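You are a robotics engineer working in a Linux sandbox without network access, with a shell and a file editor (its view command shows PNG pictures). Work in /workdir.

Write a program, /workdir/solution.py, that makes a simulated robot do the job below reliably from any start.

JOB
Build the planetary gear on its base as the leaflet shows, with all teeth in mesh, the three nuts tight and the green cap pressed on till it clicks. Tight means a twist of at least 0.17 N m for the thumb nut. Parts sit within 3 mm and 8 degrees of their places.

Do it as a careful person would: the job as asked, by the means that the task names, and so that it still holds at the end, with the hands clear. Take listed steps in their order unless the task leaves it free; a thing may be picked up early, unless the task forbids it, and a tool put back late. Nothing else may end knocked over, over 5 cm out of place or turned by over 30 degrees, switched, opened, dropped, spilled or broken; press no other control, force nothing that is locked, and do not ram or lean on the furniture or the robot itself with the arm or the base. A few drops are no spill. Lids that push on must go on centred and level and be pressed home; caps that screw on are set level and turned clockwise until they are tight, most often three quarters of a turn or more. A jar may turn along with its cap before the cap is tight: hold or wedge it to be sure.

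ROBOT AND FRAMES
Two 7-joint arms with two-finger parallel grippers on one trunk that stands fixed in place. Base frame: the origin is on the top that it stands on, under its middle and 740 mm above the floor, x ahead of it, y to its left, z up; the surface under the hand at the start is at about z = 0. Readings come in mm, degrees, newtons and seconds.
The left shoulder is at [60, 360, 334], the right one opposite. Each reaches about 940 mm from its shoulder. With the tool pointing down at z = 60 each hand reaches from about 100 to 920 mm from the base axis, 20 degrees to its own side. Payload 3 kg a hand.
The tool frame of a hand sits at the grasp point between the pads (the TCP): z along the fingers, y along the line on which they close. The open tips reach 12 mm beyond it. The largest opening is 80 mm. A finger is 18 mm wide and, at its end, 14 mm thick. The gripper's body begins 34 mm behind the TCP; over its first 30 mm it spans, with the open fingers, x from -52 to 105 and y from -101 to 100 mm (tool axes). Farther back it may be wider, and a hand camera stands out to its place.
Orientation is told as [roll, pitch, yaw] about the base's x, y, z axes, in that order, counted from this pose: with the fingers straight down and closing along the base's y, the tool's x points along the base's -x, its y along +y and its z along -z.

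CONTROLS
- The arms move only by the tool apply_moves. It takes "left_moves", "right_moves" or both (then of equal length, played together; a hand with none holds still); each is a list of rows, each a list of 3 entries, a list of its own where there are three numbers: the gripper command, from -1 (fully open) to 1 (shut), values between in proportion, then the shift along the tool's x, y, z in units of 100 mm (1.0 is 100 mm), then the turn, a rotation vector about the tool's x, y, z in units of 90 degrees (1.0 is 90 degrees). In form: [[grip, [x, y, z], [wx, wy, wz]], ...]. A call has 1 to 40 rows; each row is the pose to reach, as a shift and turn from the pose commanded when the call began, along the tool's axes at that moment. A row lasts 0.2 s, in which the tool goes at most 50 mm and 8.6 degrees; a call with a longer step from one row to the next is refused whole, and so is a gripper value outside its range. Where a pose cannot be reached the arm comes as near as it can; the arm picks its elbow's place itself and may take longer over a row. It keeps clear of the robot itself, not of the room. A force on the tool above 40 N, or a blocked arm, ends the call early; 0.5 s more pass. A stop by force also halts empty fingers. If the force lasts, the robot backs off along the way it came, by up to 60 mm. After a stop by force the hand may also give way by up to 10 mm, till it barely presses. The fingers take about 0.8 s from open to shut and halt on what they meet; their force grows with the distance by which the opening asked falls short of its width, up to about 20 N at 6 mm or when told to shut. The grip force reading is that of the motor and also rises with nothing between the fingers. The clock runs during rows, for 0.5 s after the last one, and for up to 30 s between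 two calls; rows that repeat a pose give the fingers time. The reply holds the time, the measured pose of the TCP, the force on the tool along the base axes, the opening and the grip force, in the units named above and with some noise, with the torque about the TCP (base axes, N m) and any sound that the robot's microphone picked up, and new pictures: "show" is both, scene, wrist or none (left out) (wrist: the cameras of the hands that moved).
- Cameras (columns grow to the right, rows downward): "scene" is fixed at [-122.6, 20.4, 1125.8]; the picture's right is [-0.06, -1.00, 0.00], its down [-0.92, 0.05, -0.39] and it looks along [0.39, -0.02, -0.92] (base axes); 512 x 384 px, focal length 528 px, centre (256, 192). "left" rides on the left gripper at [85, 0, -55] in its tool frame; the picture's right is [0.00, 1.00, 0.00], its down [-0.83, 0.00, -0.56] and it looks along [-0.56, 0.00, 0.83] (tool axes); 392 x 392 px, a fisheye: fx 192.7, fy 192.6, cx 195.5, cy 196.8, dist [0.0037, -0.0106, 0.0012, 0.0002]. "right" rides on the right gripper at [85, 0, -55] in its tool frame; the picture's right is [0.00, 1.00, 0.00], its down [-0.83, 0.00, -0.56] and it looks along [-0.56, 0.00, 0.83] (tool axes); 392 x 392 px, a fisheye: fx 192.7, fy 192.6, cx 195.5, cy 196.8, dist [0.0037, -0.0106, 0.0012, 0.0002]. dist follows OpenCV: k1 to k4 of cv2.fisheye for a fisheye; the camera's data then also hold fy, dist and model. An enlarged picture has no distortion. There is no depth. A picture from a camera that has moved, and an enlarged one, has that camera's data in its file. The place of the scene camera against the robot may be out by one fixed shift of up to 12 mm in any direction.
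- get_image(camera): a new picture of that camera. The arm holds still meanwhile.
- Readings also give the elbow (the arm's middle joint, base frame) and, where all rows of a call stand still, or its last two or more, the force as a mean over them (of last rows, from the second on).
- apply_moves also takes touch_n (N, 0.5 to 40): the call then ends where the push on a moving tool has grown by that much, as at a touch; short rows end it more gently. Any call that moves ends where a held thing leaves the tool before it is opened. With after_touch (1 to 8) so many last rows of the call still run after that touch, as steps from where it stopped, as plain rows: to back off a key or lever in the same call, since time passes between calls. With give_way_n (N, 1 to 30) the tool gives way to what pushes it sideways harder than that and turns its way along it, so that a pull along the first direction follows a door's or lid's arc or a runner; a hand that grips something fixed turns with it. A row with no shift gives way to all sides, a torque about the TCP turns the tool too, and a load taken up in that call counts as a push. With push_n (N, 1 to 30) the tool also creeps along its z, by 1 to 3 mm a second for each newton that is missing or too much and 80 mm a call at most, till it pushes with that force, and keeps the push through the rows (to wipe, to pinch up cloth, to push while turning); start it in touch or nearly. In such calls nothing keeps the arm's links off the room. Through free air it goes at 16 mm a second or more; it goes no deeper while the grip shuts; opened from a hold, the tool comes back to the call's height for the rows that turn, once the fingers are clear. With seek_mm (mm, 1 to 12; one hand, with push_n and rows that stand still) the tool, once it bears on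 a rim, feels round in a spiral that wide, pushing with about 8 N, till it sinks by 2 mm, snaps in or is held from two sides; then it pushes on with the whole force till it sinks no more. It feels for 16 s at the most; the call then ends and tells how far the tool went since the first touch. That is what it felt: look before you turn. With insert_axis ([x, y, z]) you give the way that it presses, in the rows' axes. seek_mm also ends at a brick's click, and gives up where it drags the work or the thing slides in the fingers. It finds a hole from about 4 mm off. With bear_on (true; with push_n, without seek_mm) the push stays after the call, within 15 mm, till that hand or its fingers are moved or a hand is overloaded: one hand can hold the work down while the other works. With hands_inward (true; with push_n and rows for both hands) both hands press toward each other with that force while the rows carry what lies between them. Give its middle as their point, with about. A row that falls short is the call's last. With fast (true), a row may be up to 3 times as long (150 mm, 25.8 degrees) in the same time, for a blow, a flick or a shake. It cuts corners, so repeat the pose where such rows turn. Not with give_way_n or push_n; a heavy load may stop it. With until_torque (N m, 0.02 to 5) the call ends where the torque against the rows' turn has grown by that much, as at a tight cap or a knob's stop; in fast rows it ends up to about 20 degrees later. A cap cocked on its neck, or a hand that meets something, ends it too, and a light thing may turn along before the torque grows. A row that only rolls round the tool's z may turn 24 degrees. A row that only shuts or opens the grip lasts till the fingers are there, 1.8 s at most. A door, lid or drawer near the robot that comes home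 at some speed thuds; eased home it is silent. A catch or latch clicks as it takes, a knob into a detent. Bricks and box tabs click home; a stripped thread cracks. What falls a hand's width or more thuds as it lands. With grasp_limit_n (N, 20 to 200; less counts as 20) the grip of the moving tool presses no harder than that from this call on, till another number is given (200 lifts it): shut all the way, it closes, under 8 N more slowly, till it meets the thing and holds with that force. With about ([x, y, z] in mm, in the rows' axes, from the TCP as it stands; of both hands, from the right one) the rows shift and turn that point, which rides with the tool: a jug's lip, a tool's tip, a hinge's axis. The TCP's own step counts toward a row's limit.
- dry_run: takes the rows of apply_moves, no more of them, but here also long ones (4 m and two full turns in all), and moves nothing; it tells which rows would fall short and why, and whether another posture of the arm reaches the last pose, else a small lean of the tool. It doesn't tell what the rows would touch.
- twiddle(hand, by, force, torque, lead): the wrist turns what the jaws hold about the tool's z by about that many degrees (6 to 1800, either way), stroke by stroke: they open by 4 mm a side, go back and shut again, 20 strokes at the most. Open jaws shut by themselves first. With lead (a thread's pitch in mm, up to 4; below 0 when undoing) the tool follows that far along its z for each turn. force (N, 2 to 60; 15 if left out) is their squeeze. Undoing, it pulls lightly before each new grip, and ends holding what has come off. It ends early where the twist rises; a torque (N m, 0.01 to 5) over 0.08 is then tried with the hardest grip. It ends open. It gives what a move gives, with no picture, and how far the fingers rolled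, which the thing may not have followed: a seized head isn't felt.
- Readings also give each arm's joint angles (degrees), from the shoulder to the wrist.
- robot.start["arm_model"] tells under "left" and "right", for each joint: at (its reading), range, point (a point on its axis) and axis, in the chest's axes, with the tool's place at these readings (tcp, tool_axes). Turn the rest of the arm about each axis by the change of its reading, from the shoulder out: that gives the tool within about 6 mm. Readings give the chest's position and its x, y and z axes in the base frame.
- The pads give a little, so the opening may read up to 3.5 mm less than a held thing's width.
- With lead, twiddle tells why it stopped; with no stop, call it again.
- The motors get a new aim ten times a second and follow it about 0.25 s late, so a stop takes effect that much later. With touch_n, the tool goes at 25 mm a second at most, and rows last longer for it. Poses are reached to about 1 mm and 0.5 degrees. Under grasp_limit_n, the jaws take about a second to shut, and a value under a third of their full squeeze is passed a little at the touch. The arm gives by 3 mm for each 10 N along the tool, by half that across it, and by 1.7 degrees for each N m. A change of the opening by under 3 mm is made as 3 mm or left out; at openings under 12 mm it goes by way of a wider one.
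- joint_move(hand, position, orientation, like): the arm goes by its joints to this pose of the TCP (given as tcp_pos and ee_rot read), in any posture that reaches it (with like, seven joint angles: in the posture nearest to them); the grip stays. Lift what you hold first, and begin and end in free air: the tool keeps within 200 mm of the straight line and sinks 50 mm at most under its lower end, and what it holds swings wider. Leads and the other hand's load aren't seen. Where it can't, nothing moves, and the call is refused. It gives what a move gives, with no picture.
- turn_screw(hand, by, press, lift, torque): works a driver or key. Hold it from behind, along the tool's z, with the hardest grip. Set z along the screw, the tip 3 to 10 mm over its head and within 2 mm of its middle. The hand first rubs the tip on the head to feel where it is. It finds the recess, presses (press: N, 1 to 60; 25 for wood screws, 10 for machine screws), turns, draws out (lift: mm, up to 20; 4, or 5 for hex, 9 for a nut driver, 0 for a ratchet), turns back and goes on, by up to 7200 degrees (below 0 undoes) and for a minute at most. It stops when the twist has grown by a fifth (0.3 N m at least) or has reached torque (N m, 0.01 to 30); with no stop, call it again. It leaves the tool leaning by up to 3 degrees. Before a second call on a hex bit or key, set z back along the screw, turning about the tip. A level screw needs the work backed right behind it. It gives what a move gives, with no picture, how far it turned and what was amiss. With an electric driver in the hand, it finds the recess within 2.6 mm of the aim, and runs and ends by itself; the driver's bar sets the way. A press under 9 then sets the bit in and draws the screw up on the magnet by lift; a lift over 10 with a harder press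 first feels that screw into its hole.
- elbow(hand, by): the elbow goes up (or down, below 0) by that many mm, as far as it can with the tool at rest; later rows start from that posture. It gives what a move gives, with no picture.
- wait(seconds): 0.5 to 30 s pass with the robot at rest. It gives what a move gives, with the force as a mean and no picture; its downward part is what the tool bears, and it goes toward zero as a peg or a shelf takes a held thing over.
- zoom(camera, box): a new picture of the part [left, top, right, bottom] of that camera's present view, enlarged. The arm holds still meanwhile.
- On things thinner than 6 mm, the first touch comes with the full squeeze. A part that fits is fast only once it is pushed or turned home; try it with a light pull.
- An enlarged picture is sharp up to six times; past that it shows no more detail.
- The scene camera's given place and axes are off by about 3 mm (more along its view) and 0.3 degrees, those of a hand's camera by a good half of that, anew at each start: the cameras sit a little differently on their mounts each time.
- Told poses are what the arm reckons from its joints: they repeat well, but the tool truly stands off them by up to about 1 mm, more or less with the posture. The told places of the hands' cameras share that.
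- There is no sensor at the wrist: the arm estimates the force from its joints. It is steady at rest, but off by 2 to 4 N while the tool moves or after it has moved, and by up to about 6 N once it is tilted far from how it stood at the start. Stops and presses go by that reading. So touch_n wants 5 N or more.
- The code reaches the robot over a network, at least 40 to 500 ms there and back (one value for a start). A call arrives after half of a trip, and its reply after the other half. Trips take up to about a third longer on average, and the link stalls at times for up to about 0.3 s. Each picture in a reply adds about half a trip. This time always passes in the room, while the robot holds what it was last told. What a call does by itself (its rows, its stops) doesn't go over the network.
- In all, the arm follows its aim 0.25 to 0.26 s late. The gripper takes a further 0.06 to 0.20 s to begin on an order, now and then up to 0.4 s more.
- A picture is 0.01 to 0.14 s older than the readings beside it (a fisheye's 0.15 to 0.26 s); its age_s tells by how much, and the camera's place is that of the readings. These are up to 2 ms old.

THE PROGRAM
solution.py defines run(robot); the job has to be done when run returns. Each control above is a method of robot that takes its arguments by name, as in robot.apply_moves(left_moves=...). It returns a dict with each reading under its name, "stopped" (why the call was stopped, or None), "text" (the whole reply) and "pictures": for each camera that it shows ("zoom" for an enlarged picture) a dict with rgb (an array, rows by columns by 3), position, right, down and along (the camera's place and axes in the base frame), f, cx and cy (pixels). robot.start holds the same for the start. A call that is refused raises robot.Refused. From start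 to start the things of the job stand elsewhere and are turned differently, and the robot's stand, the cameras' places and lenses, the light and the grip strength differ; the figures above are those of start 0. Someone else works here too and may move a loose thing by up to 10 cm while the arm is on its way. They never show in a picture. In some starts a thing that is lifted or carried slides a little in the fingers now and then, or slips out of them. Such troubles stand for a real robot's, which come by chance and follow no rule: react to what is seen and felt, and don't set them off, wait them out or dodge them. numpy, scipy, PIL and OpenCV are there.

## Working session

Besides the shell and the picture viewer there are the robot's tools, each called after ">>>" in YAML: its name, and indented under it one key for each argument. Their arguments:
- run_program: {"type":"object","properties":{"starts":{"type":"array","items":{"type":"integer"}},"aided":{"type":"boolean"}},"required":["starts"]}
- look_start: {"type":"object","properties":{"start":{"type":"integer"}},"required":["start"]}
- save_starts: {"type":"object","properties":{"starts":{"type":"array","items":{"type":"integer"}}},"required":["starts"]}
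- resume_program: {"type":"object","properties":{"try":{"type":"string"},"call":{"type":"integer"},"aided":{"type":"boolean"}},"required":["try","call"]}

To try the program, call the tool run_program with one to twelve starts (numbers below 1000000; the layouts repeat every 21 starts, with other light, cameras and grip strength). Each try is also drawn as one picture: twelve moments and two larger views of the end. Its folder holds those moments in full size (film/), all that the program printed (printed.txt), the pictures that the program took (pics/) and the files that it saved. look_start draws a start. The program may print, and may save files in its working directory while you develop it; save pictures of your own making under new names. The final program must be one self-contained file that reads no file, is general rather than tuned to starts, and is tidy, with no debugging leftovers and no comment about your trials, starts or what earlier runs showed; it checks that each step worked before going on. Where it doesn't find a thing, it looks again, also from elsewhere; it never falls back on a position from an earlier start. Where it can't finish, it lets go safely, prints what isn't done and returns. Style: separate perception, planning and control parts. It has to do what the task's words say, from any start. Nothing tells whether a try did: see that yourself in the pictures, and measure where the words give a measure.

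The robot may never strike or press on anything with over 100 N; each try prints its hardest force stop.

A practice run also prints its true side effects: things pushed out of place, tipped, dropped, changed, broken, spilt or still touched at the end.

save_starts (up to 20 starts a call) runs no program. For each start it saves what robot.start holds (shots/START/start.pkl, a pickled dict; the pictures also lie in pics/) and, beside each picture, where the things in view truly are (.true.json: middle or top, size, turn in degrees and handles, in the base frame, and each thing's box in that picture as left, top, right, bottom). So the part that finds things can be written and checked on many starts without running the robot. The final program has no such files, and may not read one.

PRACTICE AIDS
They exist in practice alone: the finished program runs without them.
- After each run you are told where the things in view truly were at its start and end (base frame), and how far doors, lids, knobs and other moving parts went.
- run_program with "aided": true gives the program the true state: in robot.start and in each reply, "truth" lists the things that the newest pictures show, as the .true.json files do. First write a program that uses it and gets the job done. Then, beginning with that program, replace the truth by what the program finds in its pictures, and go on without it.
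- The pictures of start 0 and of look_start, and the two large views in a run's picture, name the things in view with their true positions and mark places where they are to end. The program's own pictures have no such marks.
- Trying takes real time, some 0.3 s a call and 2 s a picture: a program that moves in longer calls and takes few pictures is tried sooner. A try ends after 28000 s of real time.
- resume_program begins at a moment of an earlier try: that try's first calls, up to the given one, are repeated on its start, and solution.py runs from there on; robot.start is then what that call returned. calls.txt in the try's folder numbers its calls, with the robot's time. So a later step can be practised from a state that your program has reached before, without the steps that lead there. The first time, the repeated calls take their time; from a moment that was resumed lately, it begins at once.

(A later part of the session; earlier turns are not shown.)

```bash
cd /workdir; for r in runs/01[6-9]* runs/020*; do grep -E "PLAN relay|touch_n': 6.0" $r/log.txt | awk -v r=$r '/PLAN/{p=$0} /touch_n/{ if (p!="") print r, substr(p,1,70), "...", substr(p,index(p,"->"),32), "|", substr($0,index($0,"}")+1,200); p=""}' ; done | sed -e 's/T \[[^]]*\]//; s/q \[[^]]*\]//; s/runs.//; s/PLAN relay//; s/(right hand): the force.*//; s/(left hand): the force.*//' | cut -c1-220 | head -90
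```

```text
016_start13 [140 246]  planet left cost 7.0 lean 28 [306.52 404.69  27.1 ... -> [377.69 390.35  27.12] [319.  |  [377.3, 390.7, 27.4] [0.2, 27.8, -1.7] F [-0.5, 1.2, 2.4]  o 16.6   
016_start13 [247 421]  planet right cost 8.5 lean 36 [ 265.29 -295.72    ... -> [ 359.8  -229.48   27.3 ] [32 |  [360.4, -229.9, 27.1] [0.3, 35.8, 26.4] F [1.3, 2.5, 0.3]  o 16.3  stopped in row 8 
016_start13 [284 482]  planet right cost 13.1 lean 51 [ 189.05 -287.39   ... -> [ 342.93 -531.63   26.85] [33 |  [343.4, -531.7, 27.5] [0.3, 50.9, -36.3] F [-0.7, -1.2, -0.5]  o 16.9  stopped in row 8 
016_start13 [323 555]  planet left cost 14.4 lean 51 [190.71 366.27  26. ... -> [383.59 391.71  26.85] [325.  |  [383.2, 392.2, 25.6] [0.7, 51.0, 11.8] F [-1.1, 2.8, -1.5]  o 16.9  stopped in row 8 
017_start29 [223 327]  ring right cost 8.7 lean 30 [ 279.32 -397.56   20 ... -> [ 291.51 -621.79   20.39] [34 |  [290.7, -621.5, 20.1] [-0.2, 29.8, -34.5] F [-0.6, 0.2, -0.3]  o 13.8  stopped in row 8 
017_start29 [285 418]  planet left cost 7.9 lean 28 [284.15 314.06  27.1 ... -> [397.7  369.85  27.12] [338.  |  [399.1, 370.1, 28.2] [0.3, 27.5, 6.3] F [1.4, 1.4, 0.5]  o 16.6   
017_start29 [324 476]  planet right cost 15.5 lean 57 [ 136.12 -450.84   ... -> [ 283.69 -613.81   26.38] [33 |  [284.4, -614.4, 26.2] [0.3, 57.0, -44.1] F [-0.4, 1.3, -0.8]  o 15.6  stopped in row 8 
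017_start29 [372 533]  sun left cost 2.1 lean 0.0 [380.78 249.23  32.8 ] ... -> [380.   250.35  32.8 ] [338.  |  [380.3, 250.1, 33.0] [0.2, 0.2, -37.6] F [0.0, 0.9, 1.2]  o 13.8  stopped in row 8 
017_start29 [566 952]  nut right cost 14.9 lean 28 [242.35 -35.94  33.82 ... -> [301.07  28.47  19.82] [457.  |  [297.8, 30.9, 21.0] [-0.4, 27.6, 118.2] F [-0.1, 1.7, 4.1]  o 23.2   
017_start31 [136 196]  planet right cost 6.7 lean 20 [ 309.42 -345.14    ... -> [ 375.89 -272.21   26.65] [32 |  [375.6, -272.4, 26.0] [0.0, 19.9, 19.1] F [0.4, 2.8, -0.4]  o 15.8  stopped in row 8 
017_start31 [248 330]  planet right cost 9.6 lean 36 [ 247.5  -302.48    ... -> [ 359.8  -229.89   27.3 ] [32 |  [359.0, -229.9, 27.2] [0.1, 35.9, 26.9] F [-0.3, -0.1, 1.9]  o 15.8   
017_start31 [287 382]  planet left cost 9.8 lean 44 [253.36 352.52  27.1 ... -> [381.86 349.99  27.18] [322.  |  [381.5, 350.5, 26.8] [0.3, 43.8, 0.8] F [-1.4, 2.3, 6.0]  o 16.2   
017_start31 [324 431]  planet left cost 14.1 lean 51 [172.15 429.74  26. ... -> [363.22 511.91  26.85] [339.  |  [363.3, 512.2, 26.4] [0.5, 51.1, 28.5] F [-1.0, 1.6, 3.3]  o 15.8  stopped in row 8 
017_start39 [108 171]  planet right cost 6.9 lean 28 [ 305.33 -311.21    ... -> [ 358.03 -210.7    27.12] [33 |  [359.0, -210.1, 26.9] [0.1, 28.0, 31.7] F [-1.7, 0.1, 0.6]  o 15.9  stopped in row 8 
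017_start39 [147 234]  planet left cost 8.5 lean 36 [253.72 450.32  27.3 ... -> [359.79 510.1   27.3 ] [335.  |  [360.0, 510.3, 27.9] [-0.2, 36.0, 21.7] F [1.6, 0.5, -1.1]  o 16.8  stopped in row 8 
017_start39 [254 395]  planet right cost 10.9 lean 51 [ 231.09 -346.58   ... -> [ 363.48 -491.28   26.85] [33 |  [363.1, -491.3, 26.9] [-0.2, 51.0, -18.6] F [-2.6, -1.6, -0.2]  o 16.5  stopped in row 8 
017_start39 [291 452]  planet right cost 12.8 lean 51 [ 179.73 -450.76   ... -> [ 343.2  -531.6    26.85] [33 |  [342.2, -530.9, 26.6] [0.1, 50.9, -29.1] F [-1.8, -2.7, 1.4]  o 16.5   
017_start39 [330 516]  planet left cost 15.1 lean 57 [184.53 342.11  26. ... -> [364.89 491.95  26.38] [332.  |  [366.7, 492.4, 26.4] [0.1, 57.1, 18.7] F [0.5, 1.6, -1.2]  o 16.8  stopped in row 8 
017_start39 [543 983]  nut right cost 7.4 lean 12 [312.31  99.75  18.61] ... -> [320.05 123.78  18.61] [549.  |  [320.5, 124.2, 18.1] [0.1, 11.9, 90.6] F [-1.1, -0.9, 2.5]  o 24.3  stopped in row 8 
017_start39 [649 1172]  cap left cost 4.3 lean 12 [349.1  399.67  21.11] ... -> [373.81 408.69  21.11] [318.  |  [372.9, 409.1, 21.8] [0.3, 11.8, 10.9] F [0.6, 1.1, -1.2]  o 20.7  stopped in row 8 
018_start48 [184 293]  planet left cost 7.9 lean 28 tilt 0>0 [288.16 352 ... -> [380.07 450.03  27.12] [332.  |  [380.7, 450.0, 27.2] [0.1, 27.8, 12.6] F [-0.2, -0.3, 0.6]  o 15.8  stopped in row 8 
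018_start48 [355 552]  planet right cost 7.1 lean 28 tilt 0>0 [ 278.64 - ... -> [ 380.07 -429.38   27.12] [32 |  [380.3, -429.7, 26.9] [0.2, 27.9, -12.4] F [-0.1, -1.8, 2.5]  o 15.8  stopped in row 8 
018_start48 [529 810]  planet left cost 12.4 lean 51 tilt 0>0 [214.6  37 ... -> [383.61 430.51  26.85] [331.  |  [381.9, 430.0, 27.2] [0.3, 51.2, 9.9] F [0.4, 0.8, 0.8]  o 16.2  stopped in row 8 
018_start48 [624 950]  planet right cost 12.1 lean 51 tilt 0>0 [ 224.42  ... -> [ 383.66 -329.02   26.85] [32 |  [384.6, -329.0, 27.2] [0.0, 51.2, -1.6] F [1.9, -1.2, 0.0]  o 15.8  stopped in row 8 
019_start105 [97 159]  planet right cost 6.9 lean 28 tilt 0>0 [ 294.44 -2 ... -> [ 360.06 -230.4    27.12] [32 |  [360.6, -230.0, 26.8] [0.1, 27.8, 28.1] F [0.2, 0.7, -0.1]  o 15.8  stopped in row 8 
019_start105 [138 218]  planet left cost 7.8 lean 28 tilt 0>0 [266.08 251 ... -> [360.07 229.49  27.12] [327.  |  [358.6, 229.7, 26.8] [0.1, 28.1, -17.5] F [0.1, -1.0, 3.5]  o 16.8  stopped in row 8 
019_start105 [206 326]  planet left cost 10.3 lean 36 tilt 0>0 [213.47 24 ... -> [320.42 188.96  27.3 ] [311.  |  [321.7, 189.1, 27.3] [-0.1, 35.8, -33.1] F [-1.2, -0.7, 5.1]  o 16.2   
019_start105 [323 493]  planet right cost 11.3 lean 44 tilt 0>0 [ 208.35  ... -> [ 361.55 -208.68   27.18] [33 |  [362.5, -208.7, 27.0] [-0.3, 43.9, 33.6] F [0.7, 0.2, -1.4]  o 16.8   
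019_start105 [364 550]  planet left cost 11.6 lean 51 tilt 0>0 [222.76 37 ... -> [363.35 511.16  26.85] [339.  |  [363.4, 512.0, 26.8] [-0.3, 51.1, 23.5] F [0.0, -0.2, 3.4]  o 16.2  stopped in row 8 
019_start105 [405 608]  planet right cost 15.3 lean 57 tilt 0>0 [ 180.11  ... -> [ 344.38 -532.92   26.38] [33 |  [344.6, -532.1, 27.0] [0.0, 57.1, -31.6] F [-1.4, 0.6, 0.6]  o 16.5   
019_start105 [705 1208]  cap left cost 28.9 lean -24 tilt 91>22 [523.45 4 ... -> [429.94 410.66  16.19] [373.  |  [429.5, 410.2, 15.5] [0.0, 44.7, 7.9] F [-1.6, -0.8, 4.1]  o 20.7   
019_start108 [19 42]  bush left cost 12.4 lean -24 tilt 0>0 [571.03 234.0 ... -> [480.03 329.74  16.82] [421.  |  [479.7, 330.5, 44.4] [-0.1, -24.3, -50.2] F [1.5, 0.2, 1.3]  o 26.6  stopped in row 3 
019_start108 [199 401]  planet right cost 5.6 lean 20 tilt 0>0 [ 328.32 - ... -> [ 459.88 -429.64   26.65] [40 |  [461.8, -429.1, 26.7] [0.1, 19.8, -1.0] F [-0.2, 0.2, 2.6]  o 16.9   
019_start108 [241 463]  planet left cost 5.5 lean 20 tilt 0>0 [324.41 304 ... -> [379.88 289.67  26.65] [327.  |  [379.7, 289.5, 26.7] [0.0, 19.5, -17.4] F [1.5, 0.3, 0.9]  o 16.9  stopped in row 8 
019_start108 [350 614]  planet right cost 6.6 lean 20 tilt 0>0 [ 280.   - ... -> [ 459.89 -529.62   26.65] [43 |  [459.4, -529.5, 27.6] [-0.1, 20.3, -25.8] F [1.6, 2.1, 2.9]  o 15.8   
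019_start108 [391 678]  planet left cost 9.6 lean 36 tilt 0>0 [246.52 295 ... -> [380.49 289.62  27.3 ] [328.  |  [380.6, 289.5, 27.1] [0.4, 35.9, -8.5] F [-0.7, 0.9, 1.3]  o 16.6  stopped in row 8 
019_start108 [432 740]  planet right cost 13.1 lean 51 tilt 0>0 [ 209.2   ... -> [ 463.62 -430.33   26.85] [40 |  [464.6, -431.5, 27.4] [0.3, 51.0, -8.5] F [-0.1, 0.4, 4.5]  o 15.8   
019_start108 [679 1282]  wheel left cost 5.9 lean 51 tilt 52>0 [414.01 32 ... -> [423.19 332.65  32.05] [364.  |  [421.2, 333.4, 32.3] [0.3, 51.0, 30.6] F [-1.7, 1.9, 1.5]  o 50.0  stopped in row 8 
019_start114 [116 171]  planet right cost 7.7 lean 28 tilt 0>0 [ 291.59 - ... -> [ 380.07 -329.71   27.12] [32 |  [378.8, -329.8, 27.3] [0.5, 28.0, 3.2] F [2.8, -0.3, -0.4]  o 15.8  stopped in row 8 
019_start114 [157 232]  planet left cost 8.1 lean 28 tilt 0>0 [278.96 427 ... -> [380.07 450.    27.12] [332.  |  [380.8, 449.8, 26.8] [-0.1, 28.3, 19.1] F [0.9, 0.6, 3.0]  o 15.8  stopped in row 8 
019_start114 [266 386]  planet right cost 10.2 lean 44 tilt 0>0 [ 219.93  ... -> [ 321.41 -168.96   27.18] [32 |  [322.0, -168.5, 27.8] [-0.1, 44.2, 40.7] F [0.2, 0.3, -1.1]  o 15.5  stopped in row 8 
019_start114 [305 439]  planet right cost 14.2 lean 51 tilt 0>0 [ 156.    ... -> [ 302.9  -147.62   26.85] [32 |  [303.1, -148.0, 27.6] [-0.1, 51.4, 37.7] F [1.7, 0.7, 0.9]  o 15.8  stopped in row 8 
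019_start114 [346 500]  planet left cost 15.2 lean 57 tilt 0>0 [166.12 42 ... -> [304.12 592.74  26.38] [337.  |  [305.3, 593.3, 26.4] [-0.3, 56.9, 36.7] F [0.6, -0.6, 3.0]  o 15.5  stopped in row 8 
019_start114 [387 561]  sun right cost 8.3 lean 28 tilt 0>0 [ 282.08 -395 ... -> [ 380.07 -329.75   26.82] [32 |  [380.3, -329.3, 27.8] [0.4, 28.1, 7.5] F [2.6, 0.2, 0.8]  o 22.1  stopped in row 8 
019_start114 [552 922]  nut right cost 5.6 lean 20 tilt 0>0 [ 329.83 -402 ... -> [ 379.88 -409.84   19.35] [32 |  [379.3, -410.1, 20.2] [0.3, 20.0, -9.9] F [2.8, 0.6, 1.5]  o 23.8  stopped in row 8 
019_start114 [617 1089]  wheel left cost 6.1 lean 20 tilt 0>0 [322.76 349 ... -> [379.88 349.57  31.85] [320.  |  [378.3, 349.7, 31.9] [-0.1, 19.9, -4.8] F [0.5, -0.5, 2.1]  o 50.2  stopped in row 8 
019_start120 [154 258]  planet right cost 7.0 lean 28 tilt 0>0 [ 301.3  - ... -> [ 380.07 -249.15   27.12] [33 |  [380.7, -249.1, 26.8] [0.1, 28.1, 18.5] F [0.8, 1.8, 1.2]  o 15.8  stopped in row 8 
019_start120 [305 501]  planet left cost 8.5 lean 36 tilt 0>0 [259.37 440 ... -> [380.49 430.1   27.3 ] [328.  |  [379.9, 429.9, 27.3] [0.1, 36.0, 11.7] F [-2.2, 0.9, 2.2]  o 16.8   
019_start120 [346 563]  planet right cost 10.7 lean 51 tilt 0>0 [ 232.99  ... -> [ 363.47 -490.9    26.85] [33 |  [363.9, -491.6, 26.2] [-0.2, 50.7, -18.6] F [-0.3, 1.1, -1.4]  o 16.8  stopped in row 8 
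019_start120 [387 626]  planet left cost 11.4 lean 44 tilt 0>0 [162.05 22 ... -> [341.55 189.73  27.18] [329.  |  [341.7, 188.6, 27.8] [-0.6, 43.8, -34.4] F [-0.9, -2.0, 0.6]  o 15.8   
019_start120 [631 1144]  cap left cost 6.4 lean 20 tilt 0>0 [317.23 345.0 ... -> [379.88 329.97  21.85] [321.  |  [380.3, 329.8, 22.3] [0.2, 20.0, -1.7] F [-0.8, -3.8, -0.6]  o 20.5  stopped in row 8 
020_start214 [141 227]  planet right cost 5.2 lean 12 tilt 0>0 [ 344.15 - ... -> [ 379.87 -430.22   25.91] [32 |  [380.9, -430.6, 25.6] [-0.1, 12.2, 24.3] F [-1.8, 1.9, 1.3]  o 15.7  stopped in row 8 
020_start214 [197 295]  planet left cost 5.6 lean 12 tilt 0>0 [312.45 246 ... -> [359.9  229.25  25.91] [327.  |  [358.8, 228.6, 25.8] [0.3, 12.1, -47.6] F [0.8, -0.4, -1.9]  o 15.7   
020_start214 [406 678]  ring left cost 12.7 lean 20 tilt 0>0 [ 168.17 -14 ... -> [415.65 429.39  22.94] [362.  |  [418.0, 429.1, 22.5] [0.6, 19.7, 52.5] F [-0.4, -1.0, 2.7]  o 13.6   
020_start214 [446 757]  planet right cost 8.3 lean 36 tilt 0>0 [ 148.29 - ... -> [ 260.31 -630.     27.3 ] [33 |  [260.3, -630.5, 28.1] [-0.3, 35.9, -52.4] F [-1.3, 1.2, 1.7]  o 15.9   
020_start214 [485 817]  planet right cost 11.5 lean 51 tilt 0>0 [ 198.17  ... -> [ 343.08 -532.18   26.85] [33 |  [344.3, -532.7, 27.0] [-0.1, 50.8, -32.6] F [-0.4, 2.3, 3.2]  o 15.7   
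020_start214 [526 886]  planet left cost 12.6 lean 44 tilt 0>0 [155.52 23 ... -> [261.23 108.13  27.18] [322.  |  [260.3, 108.4, 26.9] [0.3, 44.0, -48.3] F [-1.0, -0.4, 1.1]  o 15.7  stopped in row 8 
020_start214 [857 1624]  cap left cost 5.3 lean -12 tilt 0>0 [345.36 -28. ... -> [339.97  30.7   21.11] [432.  |  [340.3, 30.8, 20.9] [-0.4, -12.0, -103.7] F [0.9, -1.7, 1.0]  o 20.6  stopped in row 8 
020_start215 [138 249]  planet right cost 7.0 lean 28 tilt 0>0 [ 302.2  - ... -> [ 380.07 -230.39   27.12] [34 |  [380.1, -230.6, 26.1] [0.0, 28.1, 18.1] F [1.2, 1.3, 2.2]  o 16.4  stopped in row 8 
020_start215 [210 372]  planet right cost 11.1 lean 51 tilt 0>0 [ 225.75  ... -> [ 343.04 -531.83   26.85] [33 |  [342.2, -531.8, 27.4] [0.0, 51.2, -33.8] F [4.0, 1.0, 3.9]  o 16.7   
020_start215 [318 545]  planet left cost 13.4 lean 51 tilt 0>0 [177.09 27 ... -> [383.55 430.37  26.85] [331.  |  [383.7, 431.2, 26.8] [0.8, 51.2, 14.9] F [1.7, 0.3, -0.3]  o 16.9  stopped in row 8 
020_start215 [359 616]  planet right cost 14.2 lean 51 tilt 0>0 [ 178.75  ... -> [ 363.35 -491.92   26.85] [33 |  [363.6, -492.2, 27.0] [0.0, 51.0, -24.3] F [3.6, 0.9, 6.9]  o 16.6   
020_start215 [401 684]  planet left cost 15.1 lean 57 tilt 0>0 [156.83 44 ... -> [384.95 451.67  26.38] [338.  |  [383.9, 451.7, 26.5] [0.1, 57.3, 17.0] F [-0.6, 0.1, 0.6]  o 16.0  stopped in row 8 
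020_start215 [440 741]  sun left cost 6.2 lean 20 tilt 0>0 [302.87 271.58 ... -> [379.88 269.54  26.35] [333.  |  [380.2, 269.5, 25.7] [0.1, 19.9, -12.2] F [-0.6, 1.4, 0.1]  o 22.7  stopped in row 8 
020_start217 [18 48]  bush left cost 8.0 lean -12 tilt 0>0 [577.01 231.3  ... -> [560.03 249.82  15.81] [512.  |  [560.2, 250.2, 15.5] [0.1, -11.9, -78.6] F [0.1, 0.6, 1.1]  o 26.1   
020_start217 [302 510]  planet left cost 10.1 lean 44 tilt 0>0 [246.72 34 ... -> [381.82 429.57  27.18] [329.  |  [380.9, 429.9, 27.0] [0.0, 44.1, 12.5] F [0.5, 1.7, 1.6]  o 16.4   
020_start217 [343 575]  planet right cost 10.4 lean 36 tilt 0>0 [ 240.29  ... -> [ 360.43 -210.71   27.3 ] [33 |  [360.8, -210.7, 26.8] [-0.1, 35.9, 30.5] F [-1.1, 0.5, 2.6]  o 16.8  stopped in row 8 
020_start218 [296 506]  ring right cost 8.8 lean 30 tilt 0>0 [ 279.4  -39 ... -> [ 291.96 -622.52   20.39] [35 |  [293.6, -623.4, 19.9] [0.2, 29.8, -33.3] F [-0.4, 0.6, 0.0]  o 13.9  stopped in row 8 
020_start218 [351 571]  planet left cost 5.6 lean 12 tilt 0>0 [313.53 228 ... -> [339.94 190.42  25.91] [327.  |  [339.7, 192.3, 24.4] [0.4, 12.1, -64.9] F [3.5, -0.2, 0.3]  o 16.6  stopped in row 8 
020_start218 [434 703]  planet right cost 15.5 lean 57 tilt 0>0 [ 136.23  ... -> [ 304.   -593.11   26.38] [33 |  [304.7, -594.5, 26.2] [-0.2, 56.9, -39.6] F [-0.7, 0.5, 3.5]  o 15.6   stops so far: 1, the hardest at 40 
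020_start221 [19 47]  bush left cost 11.3 lean 20 tilt 0>0 [555.21 153.71 ... -> [539.96 170.66  16.55] [516.  |  [539.7, 170.8, 16.7] [0.0, 19.9, 71.3] F [1.4, 0.5, 2.1]  o 26.2   
020_start221 [138 279]  planet right cost 7.0 lean 20 tilt 0>0 [ 282.79 - ... -> [ 319.9  -569.69   26.65] [33 |  [320.1, -569.6, 27.0] [0.0, 19.8, -37.8] F [-2.4, 2.6, -0.6]  o 16.6  stopped in row 8 
020_start221 [177 344]  planet right cost 6.6 lean 20 tilt 0>0 [ 242.99 - ... -> [ 299.9  -589.21   26.65] [33 |  [301.1, -589.6, 26.8] [0.0, 20.0, -38.7] F [-1.3, 0.1, 0.9]  o 16.6   
020_start221 [263 482]  ring right cost 9.6 lean 30 tilt 0>0 [ 268.98 -37 ... -> [ 243.12 -655.87   20.39] [34 |  [243.0, -655.8, 45.7] [-0.5, 30.3, -44.2] F [-1.1, 1.2, -1.3]  o 13.5  stopped in row 4 
020_start221 [332 657]  planet left cost 7.3 lean 28 tilt 0>0 [300.6  346 ... -> [380.07 390.09  27.12] [321.  |  [381.0, 390.2, 26.6] [-0.3, 28.2, 0.3] F [0.6, 0.0, -0.4]  o 15.6  stopped in row 8 
020_start221 [371 723]  planet left cost 9.7 lean 44 tilt 0>0 [209.36 237 ... -> [301.35 148.36  27.18] [321.  |  [301.3, 148.3, 27.4] [-0.1, 44.0, -43.3] F [1.8, 1.3, -0.2]  o 15.9  stopped in row 8 
020_start221 [412 797]  planet right cost 15.0 lean 57 tilt 0>0 [ 132.35  ... -> [ 242.96 -633.96   26.38] [33 |  [242.6, -633.7, 27.0] [-0.4, 56.7, -55.6] F [-2.7, 0.5, 3.3]  o 15.9   
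020_start226 [124 235]  planet left cost 9.2 lean 36 tilt 0>0 [264.02 385 ... -> [380.5  390.81  27.3 ] [322.  |  [379.7, 390.8, 27.3] [-0.1, 35.6, 1.5] F [-1.7, -2.0, -0.8]  o 15.9  stopped in row 8 
020_start226 [189 353]  planet left cost 9.9 lean 36 tilt 0>0 [204.56 223 ... -> [320.39 189.97  27.3 ] [311.  |  [320.9, 189.6, 27.2] [-0.1, 36.1, -39.4] F [-1.2, -0.1, -0.9]  o 15.9  stopped in row 8 
020_start226 [335 580]  planet right cost 12.5 lean 51 tilt 0>0 [ 215.94  ... -> [ 383.66 -349.29   26.85] [32 |  [383.4, -349.5, 27.0] [0.3, 51.0, 1.8] F [1.8, -0.2, 5.5]  o 16.2   
020_start226 [377 645]  planet right cost 16.7 lean 57 tilt 0>0 [ 131.25  ... -> [ 385.16 -349.08   26.38] [32 |  [385.4, -349.0, 26.4] [0.2, 56.8, -1.7] F [4.4, 0.5, 2.3]  o 15.7  stopped in row 8 
020_start226 [449 776]  planet left cost 11.8 lean 51 tilt 0>0 [223.   35 ... -> [383.66 411.09  26.85] [328.  |  [383.9, 410.8, 26.6] [-0.2, 51.1, 2.9] F [-0.9, 0.6, -0.6]  o 15.9  stopped in row 8 
020_start227 [98 150]  planet right cost 7.1 lean 28 tilt 0>0 [ 301.76 -3 ... -> [ 360.07 -490.03   27.12] [32 |  [359.7, -490.2, 27.3] [-0.4, 27.9, -22.8] F [-0.1, -0.1, 1.3]  o 16.3   
020_start227 [140 213]  planet left cost 7.7 lean 28 tilt 0>0 [283.74 300 ... -> [360.07 230.4   27.12] [327.  |  [357.4, 230.6, 26.5] [-0.4, 28.0, -24.0] F [0.1, 0.2, -0.2]  o 16.5  stopped in row 8 
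020_start227 [181 271]  planet right cost 11.4 lean 51 tilt 0>0 [ 202.98  ... -> [ 343.13 -531.18   26.85] [33 |  [342.5, -531.7, 27.1] [-0.1, 51.0, -31.4] F [-0.1, 0.9, 0.1]  o 15.9  stopped in row 8 
020_start227 [297 437]  planet right cost 12.4 lean 51 tilt 0>0 [ 215.33  ... -> [ 363.27 -491.9    26.85] [33 |  [363.8, -492.3, 27.1] [0.1, 51.1, -26.4] F [1.1, -0.9, -0.8]  o 16.6  stopped in row 8 
020_start227 [338 498]  planet left cost 13.9 lean 51 tilt 0>0 [181.86 42 ... -> [363.4  511.11  26.85] [339.  |  [362.4, 511.0, 27.5] [0.1, 50.9, 21.8] F [-1.1, -0.8, -0.2]  o 16.3   
020_start227 [377 548]  planet left cost 13.8 lean 51 tilt 0>0 [199.76 33 ... -> [383.66 310.    26.85] [327.  |  [384.1, 309.7, 26.6] [0.2, 51.1, -2.3] F [-1.5, -0.6, 1.7]  o 15.8  stopped in row 8 
020_start229 [164 294]  planet left cost 6.1 lean 20 tilt 0>0 [319.24 340 ... -> [399.89 249.69  26.65] [357.  |  [400.1, 250.2, 25.8] [0.1, 20.2, -23.2] F [0.5, -1.3, 0.8]  o 16.6  stopped in row 8 
020_start229 [205 354]  planet right cost 7.8 lean 28 tilt 0>0 [ 289.37 - ... -> [ 380.07 -409.54   27.12] [32 |  [380.1, -408.7, 28.5] [0.3, 27.8, -7.7] F [1.9, 0.3, 2.1]  o 15.8   
```

```bash
cd /workdir; for r in runs/01[6-9]* runs/020*; do awk -v r=$r '/PLAN/{p=$0} /left the tool/&&/apply/{print r, substr(p,1,130); print "    ", substr($0,1,75), substr($0,index($0,"stopped"),20); w=2} /HUNT|SURVEY/{if(w==2){print "    ", substr($0,1,150); w=0}}' $r/log.txt; done; cat dev/mock.py
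```

```text
runs/017_start25 [42 66] PLAN carrier 1 left cost 3.7 lean 0.0 [363.5   51.13  23.  ] [433. -46.  23. -20.] -> [285.71 -93.98  45.59] [507. -64.  4
     [47 76]   apply l 15  [307.3, -64.4, 129.3] [0.0, -0.1, -61.4] F [-0.9, -0. stopped in row 9 (le
     [56 94] SURVEY base [ 294.69 -109.58    2.  ] yaw -0.1 tilt 0.0 leaflet [500. -95.   4.] [('ring', [192.0, 83.0], 15), ('ring', [132.0, -192.0], 30), 
runs/018_start48 [73 105] PLAN ring 1 right cost 10.8 lean 0 tilt 0>0 [206.3  161.42  27.  ] [542.  74.  27. -90.] -> [289.79 -69.18  40.81] [371. 
     [89 133]   apply r 2  [290.8, -69.1, 125.8] [0.2, 0.8, -5.5] F [-2.2, -0.7, stopped in row 2 (ri
     [99 146] HUNT ring 70.0 support 0.77 cpu 29 middle [295.14  -9.85  26.18] [295.14  -9.85  13.68] yaw -0.1 tilt 0.0 moved [ 0.11  0.37 13.68] TRUTH [([
runs/018_start48 [326 494] PLAN relay planet right cost 9.7 lean 44 tilt 0>0 [ 220.04 -463.32   27.18] [190. -33.  27.   4.] -> [ 381.84 -429.61   
     [331 503]   apply r 14  [347.0, -445.4, 77.8] [-0.2, 44.2, -12.4] F [0.8, - stopped in row 9 (ri
     [341 515] HUNT planet 70.0 support 0.84 cpu 18 middle [ 278.36 -462.26    9.  ] [ 278.36 -462.26    0.  ] yaw 14.8 tilt 0.0 moved [-2.91 -1.27  0.  ] 
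runs/018_start48 [595 894] PLAN relay planet right cost 13.5 lean 51 tilt 0>0 [ 208.66 -366.32   26.85] [149.  -2.  27.  -9.] -> [ 383.55 -389.84  
     [600 903]   apply r 15  [293.6, -375.8, 76.4] [0.4, 51.1, -12.5] F [-0.7, 0 stopped in row 8 (ri
     [610 916] HUNT planet 70.0 support 0.73 cpu 17 middle [ 220.54 -352.93    9.  ] [ 220.54 -352.93    0.  ] yaw -4.1 tilt 0.0 moved [-7.26 14.63 -0.  ] 
runs/018_start48 [639 970] PLAN planet 2c right cost 5.4 lean 0.0 tilt 0>0 [ 379.38 -329.47   24.3 ] [321.   5.  24.  28.] -> [315.97 -40.2   78.23
     [644 980]   apply r 14  [324.3, -69.0, 113.9] [-0.2, 0.1, 43.5] F [-0.4, 0. stopped in row 12 (r
     [654 992] HUNT planet 70.0 support 0.77 cpu 16 middle [ 335.25 -123.24    9.  ] [ 335.25 -123.24    0.  ] yaw -1.8 tilt 0.0 moved [-1.97  6.11  0.  ] 
runs/018_start48 [777 1187] PLAN planet 2c left cost 4.8 lean 0.0 tilt 0>0 [339.49 150.84  24.3 ] [349. -37.  24. -28.] -> [313.72 -43.77  78.17] [
     [794 1212]   apply l 15  [341.5, 149.6, 57.8] [0.0, 6.1, -67.0] F [0.5, 0.4 stopped in row 12 (l
runs/019_start105 [177 268] PLAN relay planet left cost 11.3 lean 44 tilt 0>0 [199.33 261.18  27.18] [171. -35.  27.  -3.] -> [341.53 188.17  27.18]
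     [182 277]   apply l 14  [265.9, 224.4, 76.8] [-0.3, 43.9, -36.7] F [-1.7, - stopped in row 7 (le
     [192 289] HUNT planet 70.0 support 0.79 cpu 17 middle [213.45 248.31   9.  ] [213.45 248.31   0.  ] yaw -6.0 tilt 0.0 moved [-7.15 -0.8  -0.  ] TRUTH 
runs/019_start105 [496 738] PLAN nut a right cost 3.4 lean 0.0 tilt 0>0 [ 578.43 -417.08   17.  ] [521.  -6.  17.  46.] -> [367.84 -11.36  96.06] [4
     [501 748]   apply r 18  [407.2, -213.7, 48.7] [-0.2, 0.0, 39.9] F [-0.3, 0. stopped in row 11 (r
     [511 760] HUNT nut 70.0 support 0.81 cpu 11 middle [ 449.87 -275.04    6.6 ] [ 449.87 -275.04    0.  ] yaw -5.8 tilt 0.0 moved [-2.51  2.4   0.  ] TRU
runs/019_start105 [680 1166] PLAN cap left cost 4.3 lean 0.0 tilt 0>0 [539.49 451.8   19.5 ] [488.  11.  20. -41.] -> [294.99 -11.05 115.12] [439. -
     [685 1175]   apply l 19  [511.2, 364.1, 49.2] [0.2, 0.1, -31.5] F [-0.7, -1 stopped in row 7 (le
     [695 1187] HUNT cap 70.0 support 0.80 cpu 12 middle [525.1  415.17  10.02] [528.78 421.85  10.56] yaw -3.1 tilt 94.0 moved [-6.6  -9.18  2.37] TRUTH [
runs/019_start120 [221 345] PLAN carrier 2 left cost 2.7 lean 0.0 tilt 0>0 [391.18 206.05  23.  ] [365. -25.  23. -55.] -> [285.06   5.91  71.35] [4
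     [226 355]   apply l 16  [342.2, 168.3, 56.8] [0.2, 0.3, -73.4] F [0.3, -1.7 stopped in row 6 (le
     [236 368] HUNT carrier 70.0 support 0.82 cpu 30 middle [389.42 193.76  11.  ] [389.42 193.76   0.  ] yaw 36.9 tilt 0.0 moved [16.85 18.39  0.  ] TRUTH
runs/020_start218 [67 112] PLAN ring 1 left cost 9.3 lean 0 tilt 0>0 [195.68  79.48  27.  ] [312. -64.  27. -51.] -> [289.53 -50.9   41.48] [471. -6
     [72 122]   apply l 22  [199.0, 74.8, 55.9] [0.0, 0.1, -110.3] F [1.0, -0.2, stopped in row 5 (le
     [78 131] HUNT ring 70.0 support 0.82 cpu 15 middle [140.79 104.15  12.5 ] [140.79 104.15   0.  ] yaw 0.2 tilt 0.0 moved [-1.11 -0.06  0.  ] TRUTH [([1
runs/020_start218 [199 330] PLAN sun 1 right cost 4.2 lean 0.0 tilt 0>0 [ 358.82 -531.5    32.8 ] [344. -30.  33.  51.] -> [ 295.03 -110.54   61.07]
     [204 340]   apply r 20  [400.2, -400.7, 63.8] [-0.2, 0.1, 23.7] F [0.1, 1.1 stopped in row 8 (ri
     [214 353] HUNT sun 70.0 support 0.55 cpu 20 middle [ 388.11 -462.66   12.45] [ 388.11 -462.66    0.  ] yaw -5.4 tilt 0.0 moved [ 3.46 10.29 -0.  ] TRU
runs/020_start218 [502 804] PLAN bridge right cost 5.7 lean 0.0 tilt 0>0 [ 497.06 -431.47   21.  ] [443.  -9.  21.   8.] -> [ 328.76 -110.06   85.07
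     [507 814]   apply r 16  [420.5, -341.3, 50.4] [-0.2, -0.1, -1.5] F [0.4, 0. stopped in row 7 (ri
     [517 827] HUNT bridge 70.0 support 0.87 cpu 30 middle [ 441.42 -402.32    7.5 ] [ 441.42 -402.32    0.  ] yaw 0.3 tilt 0.0 moved [ 15.21 -19.66   0.  
runs/020_start218 [638 1152] PLAN nut c left cost 7.9 lean 0.0 tilt 0>0 [362.46 312.14  17.  ] [306.  -9.  17. -41.] -> [ 257.74 -174.52   95.77] [5
     [643 1163]   apply l 19  [357.7, 180.1, 49.0] [0.0, 0.2, -53.5] F [2.4, -0. stopped in row 8 (le
     [653 1176] HUNT nut 70.0 support 0.85 cpu 12 middle [378.23 251.63   6.6 ] [378.23 251.63   0.  ] yaw -1.9 tilt 0.0 moved [ 0.22 -4.01  0.  ] TRUTH []
# offline run of the job's control flow with truth in place of the cameras
exec(open('/workdir/dev/env.py').read())
import argparse,traceback
ap=argparse.ArgumentParser(); ap.add_argument('layouts',type=int,nargs='+'); ap.add_argument('--slip',type=float,default=0); ap.add_argument('--seed',type=int,default=0); ap.add_argument('--tumble',type=float,default=.3); ap.add_argument('-v',action='store_true'); A=ap.parse_args()
LAY=pickle.load(open('/workdir/dev/layouts.pkl','rb'))
START=pickle.load(open('/workdir/shots/0/start.pkl','rb'))
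def say(*a):
    if A.v: print('   ',*a,flush=True)
class Robot:
    class Refused(Exception): pass
    def __init__(s,lay,rng):
        s.start=START; s.rng=rng; s.tool={k:tool_pose(START,k) for k in SH}; s.open={k:80. for k in SH}; s.held=None; s.t=0; s.calls=0; s.worst=(99,'')
        s.base=Part('base',Pose(*lay['base'])); s.leaflet=Body(LEAFLET,Pose(*lay['leaflet'])); s.parts=[Part(k,Pose(*p)) for k,p in lay['loose']]; s.job=None; s.slip_in=None
    def reply(s,stopped=None,**more):
        r=dict(stopped=stopped,text='',time=s.t,**more)
        for k in SH:
            r[k+'_tcp_pos']=s.tool[k].p.tolist(); r[k+'_ee_rot']=Rotation.from_matrix(s.tool[k].R@DOWN).as_euler('xyz',degrees=True).tolist(); r[k+'_opening']=s.open[k]; r[k+'_joint angles']=[0,0,20,0,0,0,s.roll if hasattr(s,'roll') else 0]
        return r
    def land(s,part,tumble):
        others=[s.base]+[p for p in s.parts if p is not part]; m=part.middle
        if tumble:
            tilt={'bush':[0,90],'carrier':[15,25],'ring':[10],'bridge':[12],'planet':[20,141,180],'sun':[25,127],'nut':[90,180],'wheel':[90,180],'cap':[90,180]}[part.kind]
            R=rotation(polar(s.rng.choice(tilt),s.rng.uniform(0,360)))@about_z(part.pose.yaw)
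        else:
            t=part.pose.tilt; rests={'planet':[(100,0),(181,141)],'sun':[(75,0),(181,127)],'nut':[(65,0),(125,90),(181,180)],'wheel':[(30,0),(110,53),(181,180)],'cap':[(35,0),(115,90),(181,180)],'bush':[(70,0),(110,90),(181,0)]}.get(part.kind,[(181,0)])
            new=next(v for lim,v in rests if t<lim)
            R=rotation(polar(new,bearing(part.pose.R[:,2])+90))@about_z(part.pose.yaw)
        part.pose=Pose(R,m-R@(part.shape.height/2*UPRIGHT)); g=Ground(others,m,130); part.pose=part.pose.raised(-g.gap(part))
        if part.pose.tilt<1: part.pose=Pose.upright(part.pose.p,part.pose.yaw)
        say('landed',part.kind,part.middle.round(),'tilt',round(part.pose.tilt))
    def apply_moves(s,**kw):
        side='left' if 'left_moves' in kw else 'right'; rows=kw[side+'_moves']; s.calls+=1; s.t+=1+.2*len(rows)
        assert 1<=len(rows)<=40; start=last=s.job.arms[side].aim
        for n,(g,p,w) in enumerate(rows):
            assert -1<=g<=1,g
            pose=start@Pose(rotation(np.array(w)*90),np.array(p)*100); d,a=last.apart(pose)
            roll=d<1 and abs((last.R.T@pose.R)[2,2]-1)<1e-6
            assert d<=50 and a<=(24 if roll else 8.6),(d,a)
            last=s.tool[side]=pose
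            if s.held and s.held[0]==side:
                part=s.held[1]; part.pose=pose@s.held[2]
                if g<1:
                    slot=getattr(s,'slot',None)
                    if not(slot and part.kind=='nut'):
                        if not slot: s.land(part,False)
                        else: part.pose=Pose.upright([*part.pose.p[:2],s.job.table.goal(slot).p[2]],part.pose.yaw)
                    else: part.pose=s.job.table.goal(slot)
                    s.held=None
                elif s.slip_in is not None and d>10:
                    s.slip_in-=1
                    if s.slip_in<0:
                        s.slip_in=s.held=None; s.open[side]=0; say('SLIP',part.kind,part.middle.round()); s.land(part,s.rng.random()<A.tumble); return s.reply('the held thing left the tool')
            if g<1: s.open[side]=40*(1-g)
            elif not s.held and s.open[side]>0:
                plan=s.plan; true=min([p for p in s.parts if p.kind==plan.part.kind],key=lambda p:norm(p.middle-plan.part.middle))
                if s.job.held and s.job.held[1].kind=='nut' or norm(true.middle-plan.part.middle)<4 and pose.apart(plan.grasp)[0]<3:
                    if s.job.held: true=min([p for p in s.parts if p.kind=='nut'],key=lambda p:norm(p.middle-pose.p))
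                    elif s.rng.random()<A.slip: s.slip_in=s.rng.integers(1,12)
                    else: s.slip_in=None
                    s.held=(side,true,pose.inverse()@true.pose); s.open[side]=plan.grip.width-1
                else: s.open[side]=0
            if d>8:
                pts=surface_of([s.base,s.leaflet]+[p for p in s.parts if not(s.held and p is s.held[1]) and norm(p.pose.p-pose.p)<300]+s.job.table.columns)
                c=clearance(pose,hand_boxes(s.open[side]),pts)
                if c<1: say('CLOSE',round(c,1),s.what,side,pose.p.round(),'tilt',round(Pose(pose.R@DOWN,pose.p).tilt),'row',n,len(rows),'from',start.p.round(),[f.name for f in traceback.extract_stack()[-9:-2]],min([(clearance(pose,hand_boxes(s.open[side]),b.surface),getattr(b,'kind','?'),b.pose.p.round().tolist()) for b in [s.base,s.leaflet]+s.parts if not(s.held and b is s.held[1])]))
                if c<s.worst[0]: s.worst=(round(c,1),s.what,pose.p.round())
            if 'touch_n' in kw and s.held and s.held[1].kind=='nut' and getattr(s,'slot',None) and s.held[1].pose.p[2]<86: return s.reply('touch')
        return s.reply('torque' if 'until_torque' in kw else None,heard='click' if 'push_n' in kw else '')
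    def dry_run(s,**kw): return dict(text='')
    def joint_move(s,**kw): return s.reply()
def cam_init(self,robot,side):
    self.robot,self.side,self.sample=robot,side,START['pictures'][side]; self.mount=tool_pose(START,side).inverse()@camera_pose(self.sample)
Camera.__init__=cam_init
def cam_look(self,tool,opening,points=None):
    if points is not None: self.box_around(tool,points)
    R.t+=.6; return self.view(tool,opening)
Camera.look=cam_look
Overhead=lambda view,blockers:view
find_base=lambda o:Part('base',R.base.pose)
find_leaflet=lambda o:R.leaflet
def find_parts(o,base,known,wanted,mirages,strictness=1):
    out=[]
    for k in SEARCH_ORDER:
        c=[p for p in R.parts if p.kind==k and p.pose.p[2]<45 and not(norm((p.pose.p-base.pose.p)[:2])<80) and not any(getattr(b,'kind','')==k and norm(b.middle-p.middle)<8 for b in known)]
        out+=[Part(k,Pose.upright(p.middle*[1,1,0],p.pose.yaw)) for p in c[:wanted[k]]]
    return out
def twin(part,others=()): return min([p for p in R.parts if p.kind==part.kind],key=lambda p:norm((p.middle-part.middle)[:2])+999*any(getattr(b,'kind','')==p.kind and norm(b.middle-p.middle)<8 for b in others))
def locate_loose(view,part,others):
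    t=twin(part)
    if norm(t.middle-part.middle)>12 or not t.upright: return .3
    part.pose=t.pose; return .9
def locate_fallen(views,part,others,span):
    t=twin(part,others); say('hunt',part.kind,span,len(views),[v.pose.p.round() for v in views])
    if norm((t.middle-part.middle)[:2])>span: return .2
    part.pose=t.pose; return .8
def locate_held(view,part,tool): part.pose=R.held[1].pose; return .9,False
def locate_gear(view,base,built,others,doubt=2.5): return {b:.9 for b in [base,*built]}
height_of_nut=lambda *a:0.
Arm.roll_room=lambda self:np.array([-140.,140.])
def wrap_(name,g):
    f=getattr(Job,name); setattr(Job,name,lambda *a,**k:g(f,*a,**k))
def _init(f,self,robot): R.job=self; R.what='start'; f(self,robot)
wrap_('__init__',_init)
def _grasp(f,self,arm,plan):
    R.plan=plan; R.slot=None; R.what=plan.slot.name if plan.slot else 'relay '+plan.part.kind; R.log.append(R.what if not plan.slot else '')
    say(R.what,plan.side,f'cost {plan.cost:.1f} lean {plan.grip.lean} part tilt {plan.part.pose.tilt:.0f} -> {plan.goal.tilt:.0f}',plan.grasp.p.round(),plan.release.p.round()); f(self,arm,plan)
wrap_('grasp',_grasp)
def _insert(f,self,plan):
    R.slot=plan.slot
    try: return f(self,plan)
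    except Trouble: R.slot=None; raise
wrap_('insert',_insert)
for s in A.layouts:
    R=Robot(LAY[s],np.random.default_rng(A.seed*100+s)); R.log=[]; t0=time.time(); print('== layout',s,flush=True)
    try: run(R)
    except Exception: traceback.print_exc()
    print(f'   sim {R.t:.0f}s calls {R.calls} cpu {time.time()-t0:.0f} worst',R.worst,[l for l in R.log if l],flush=True)
```

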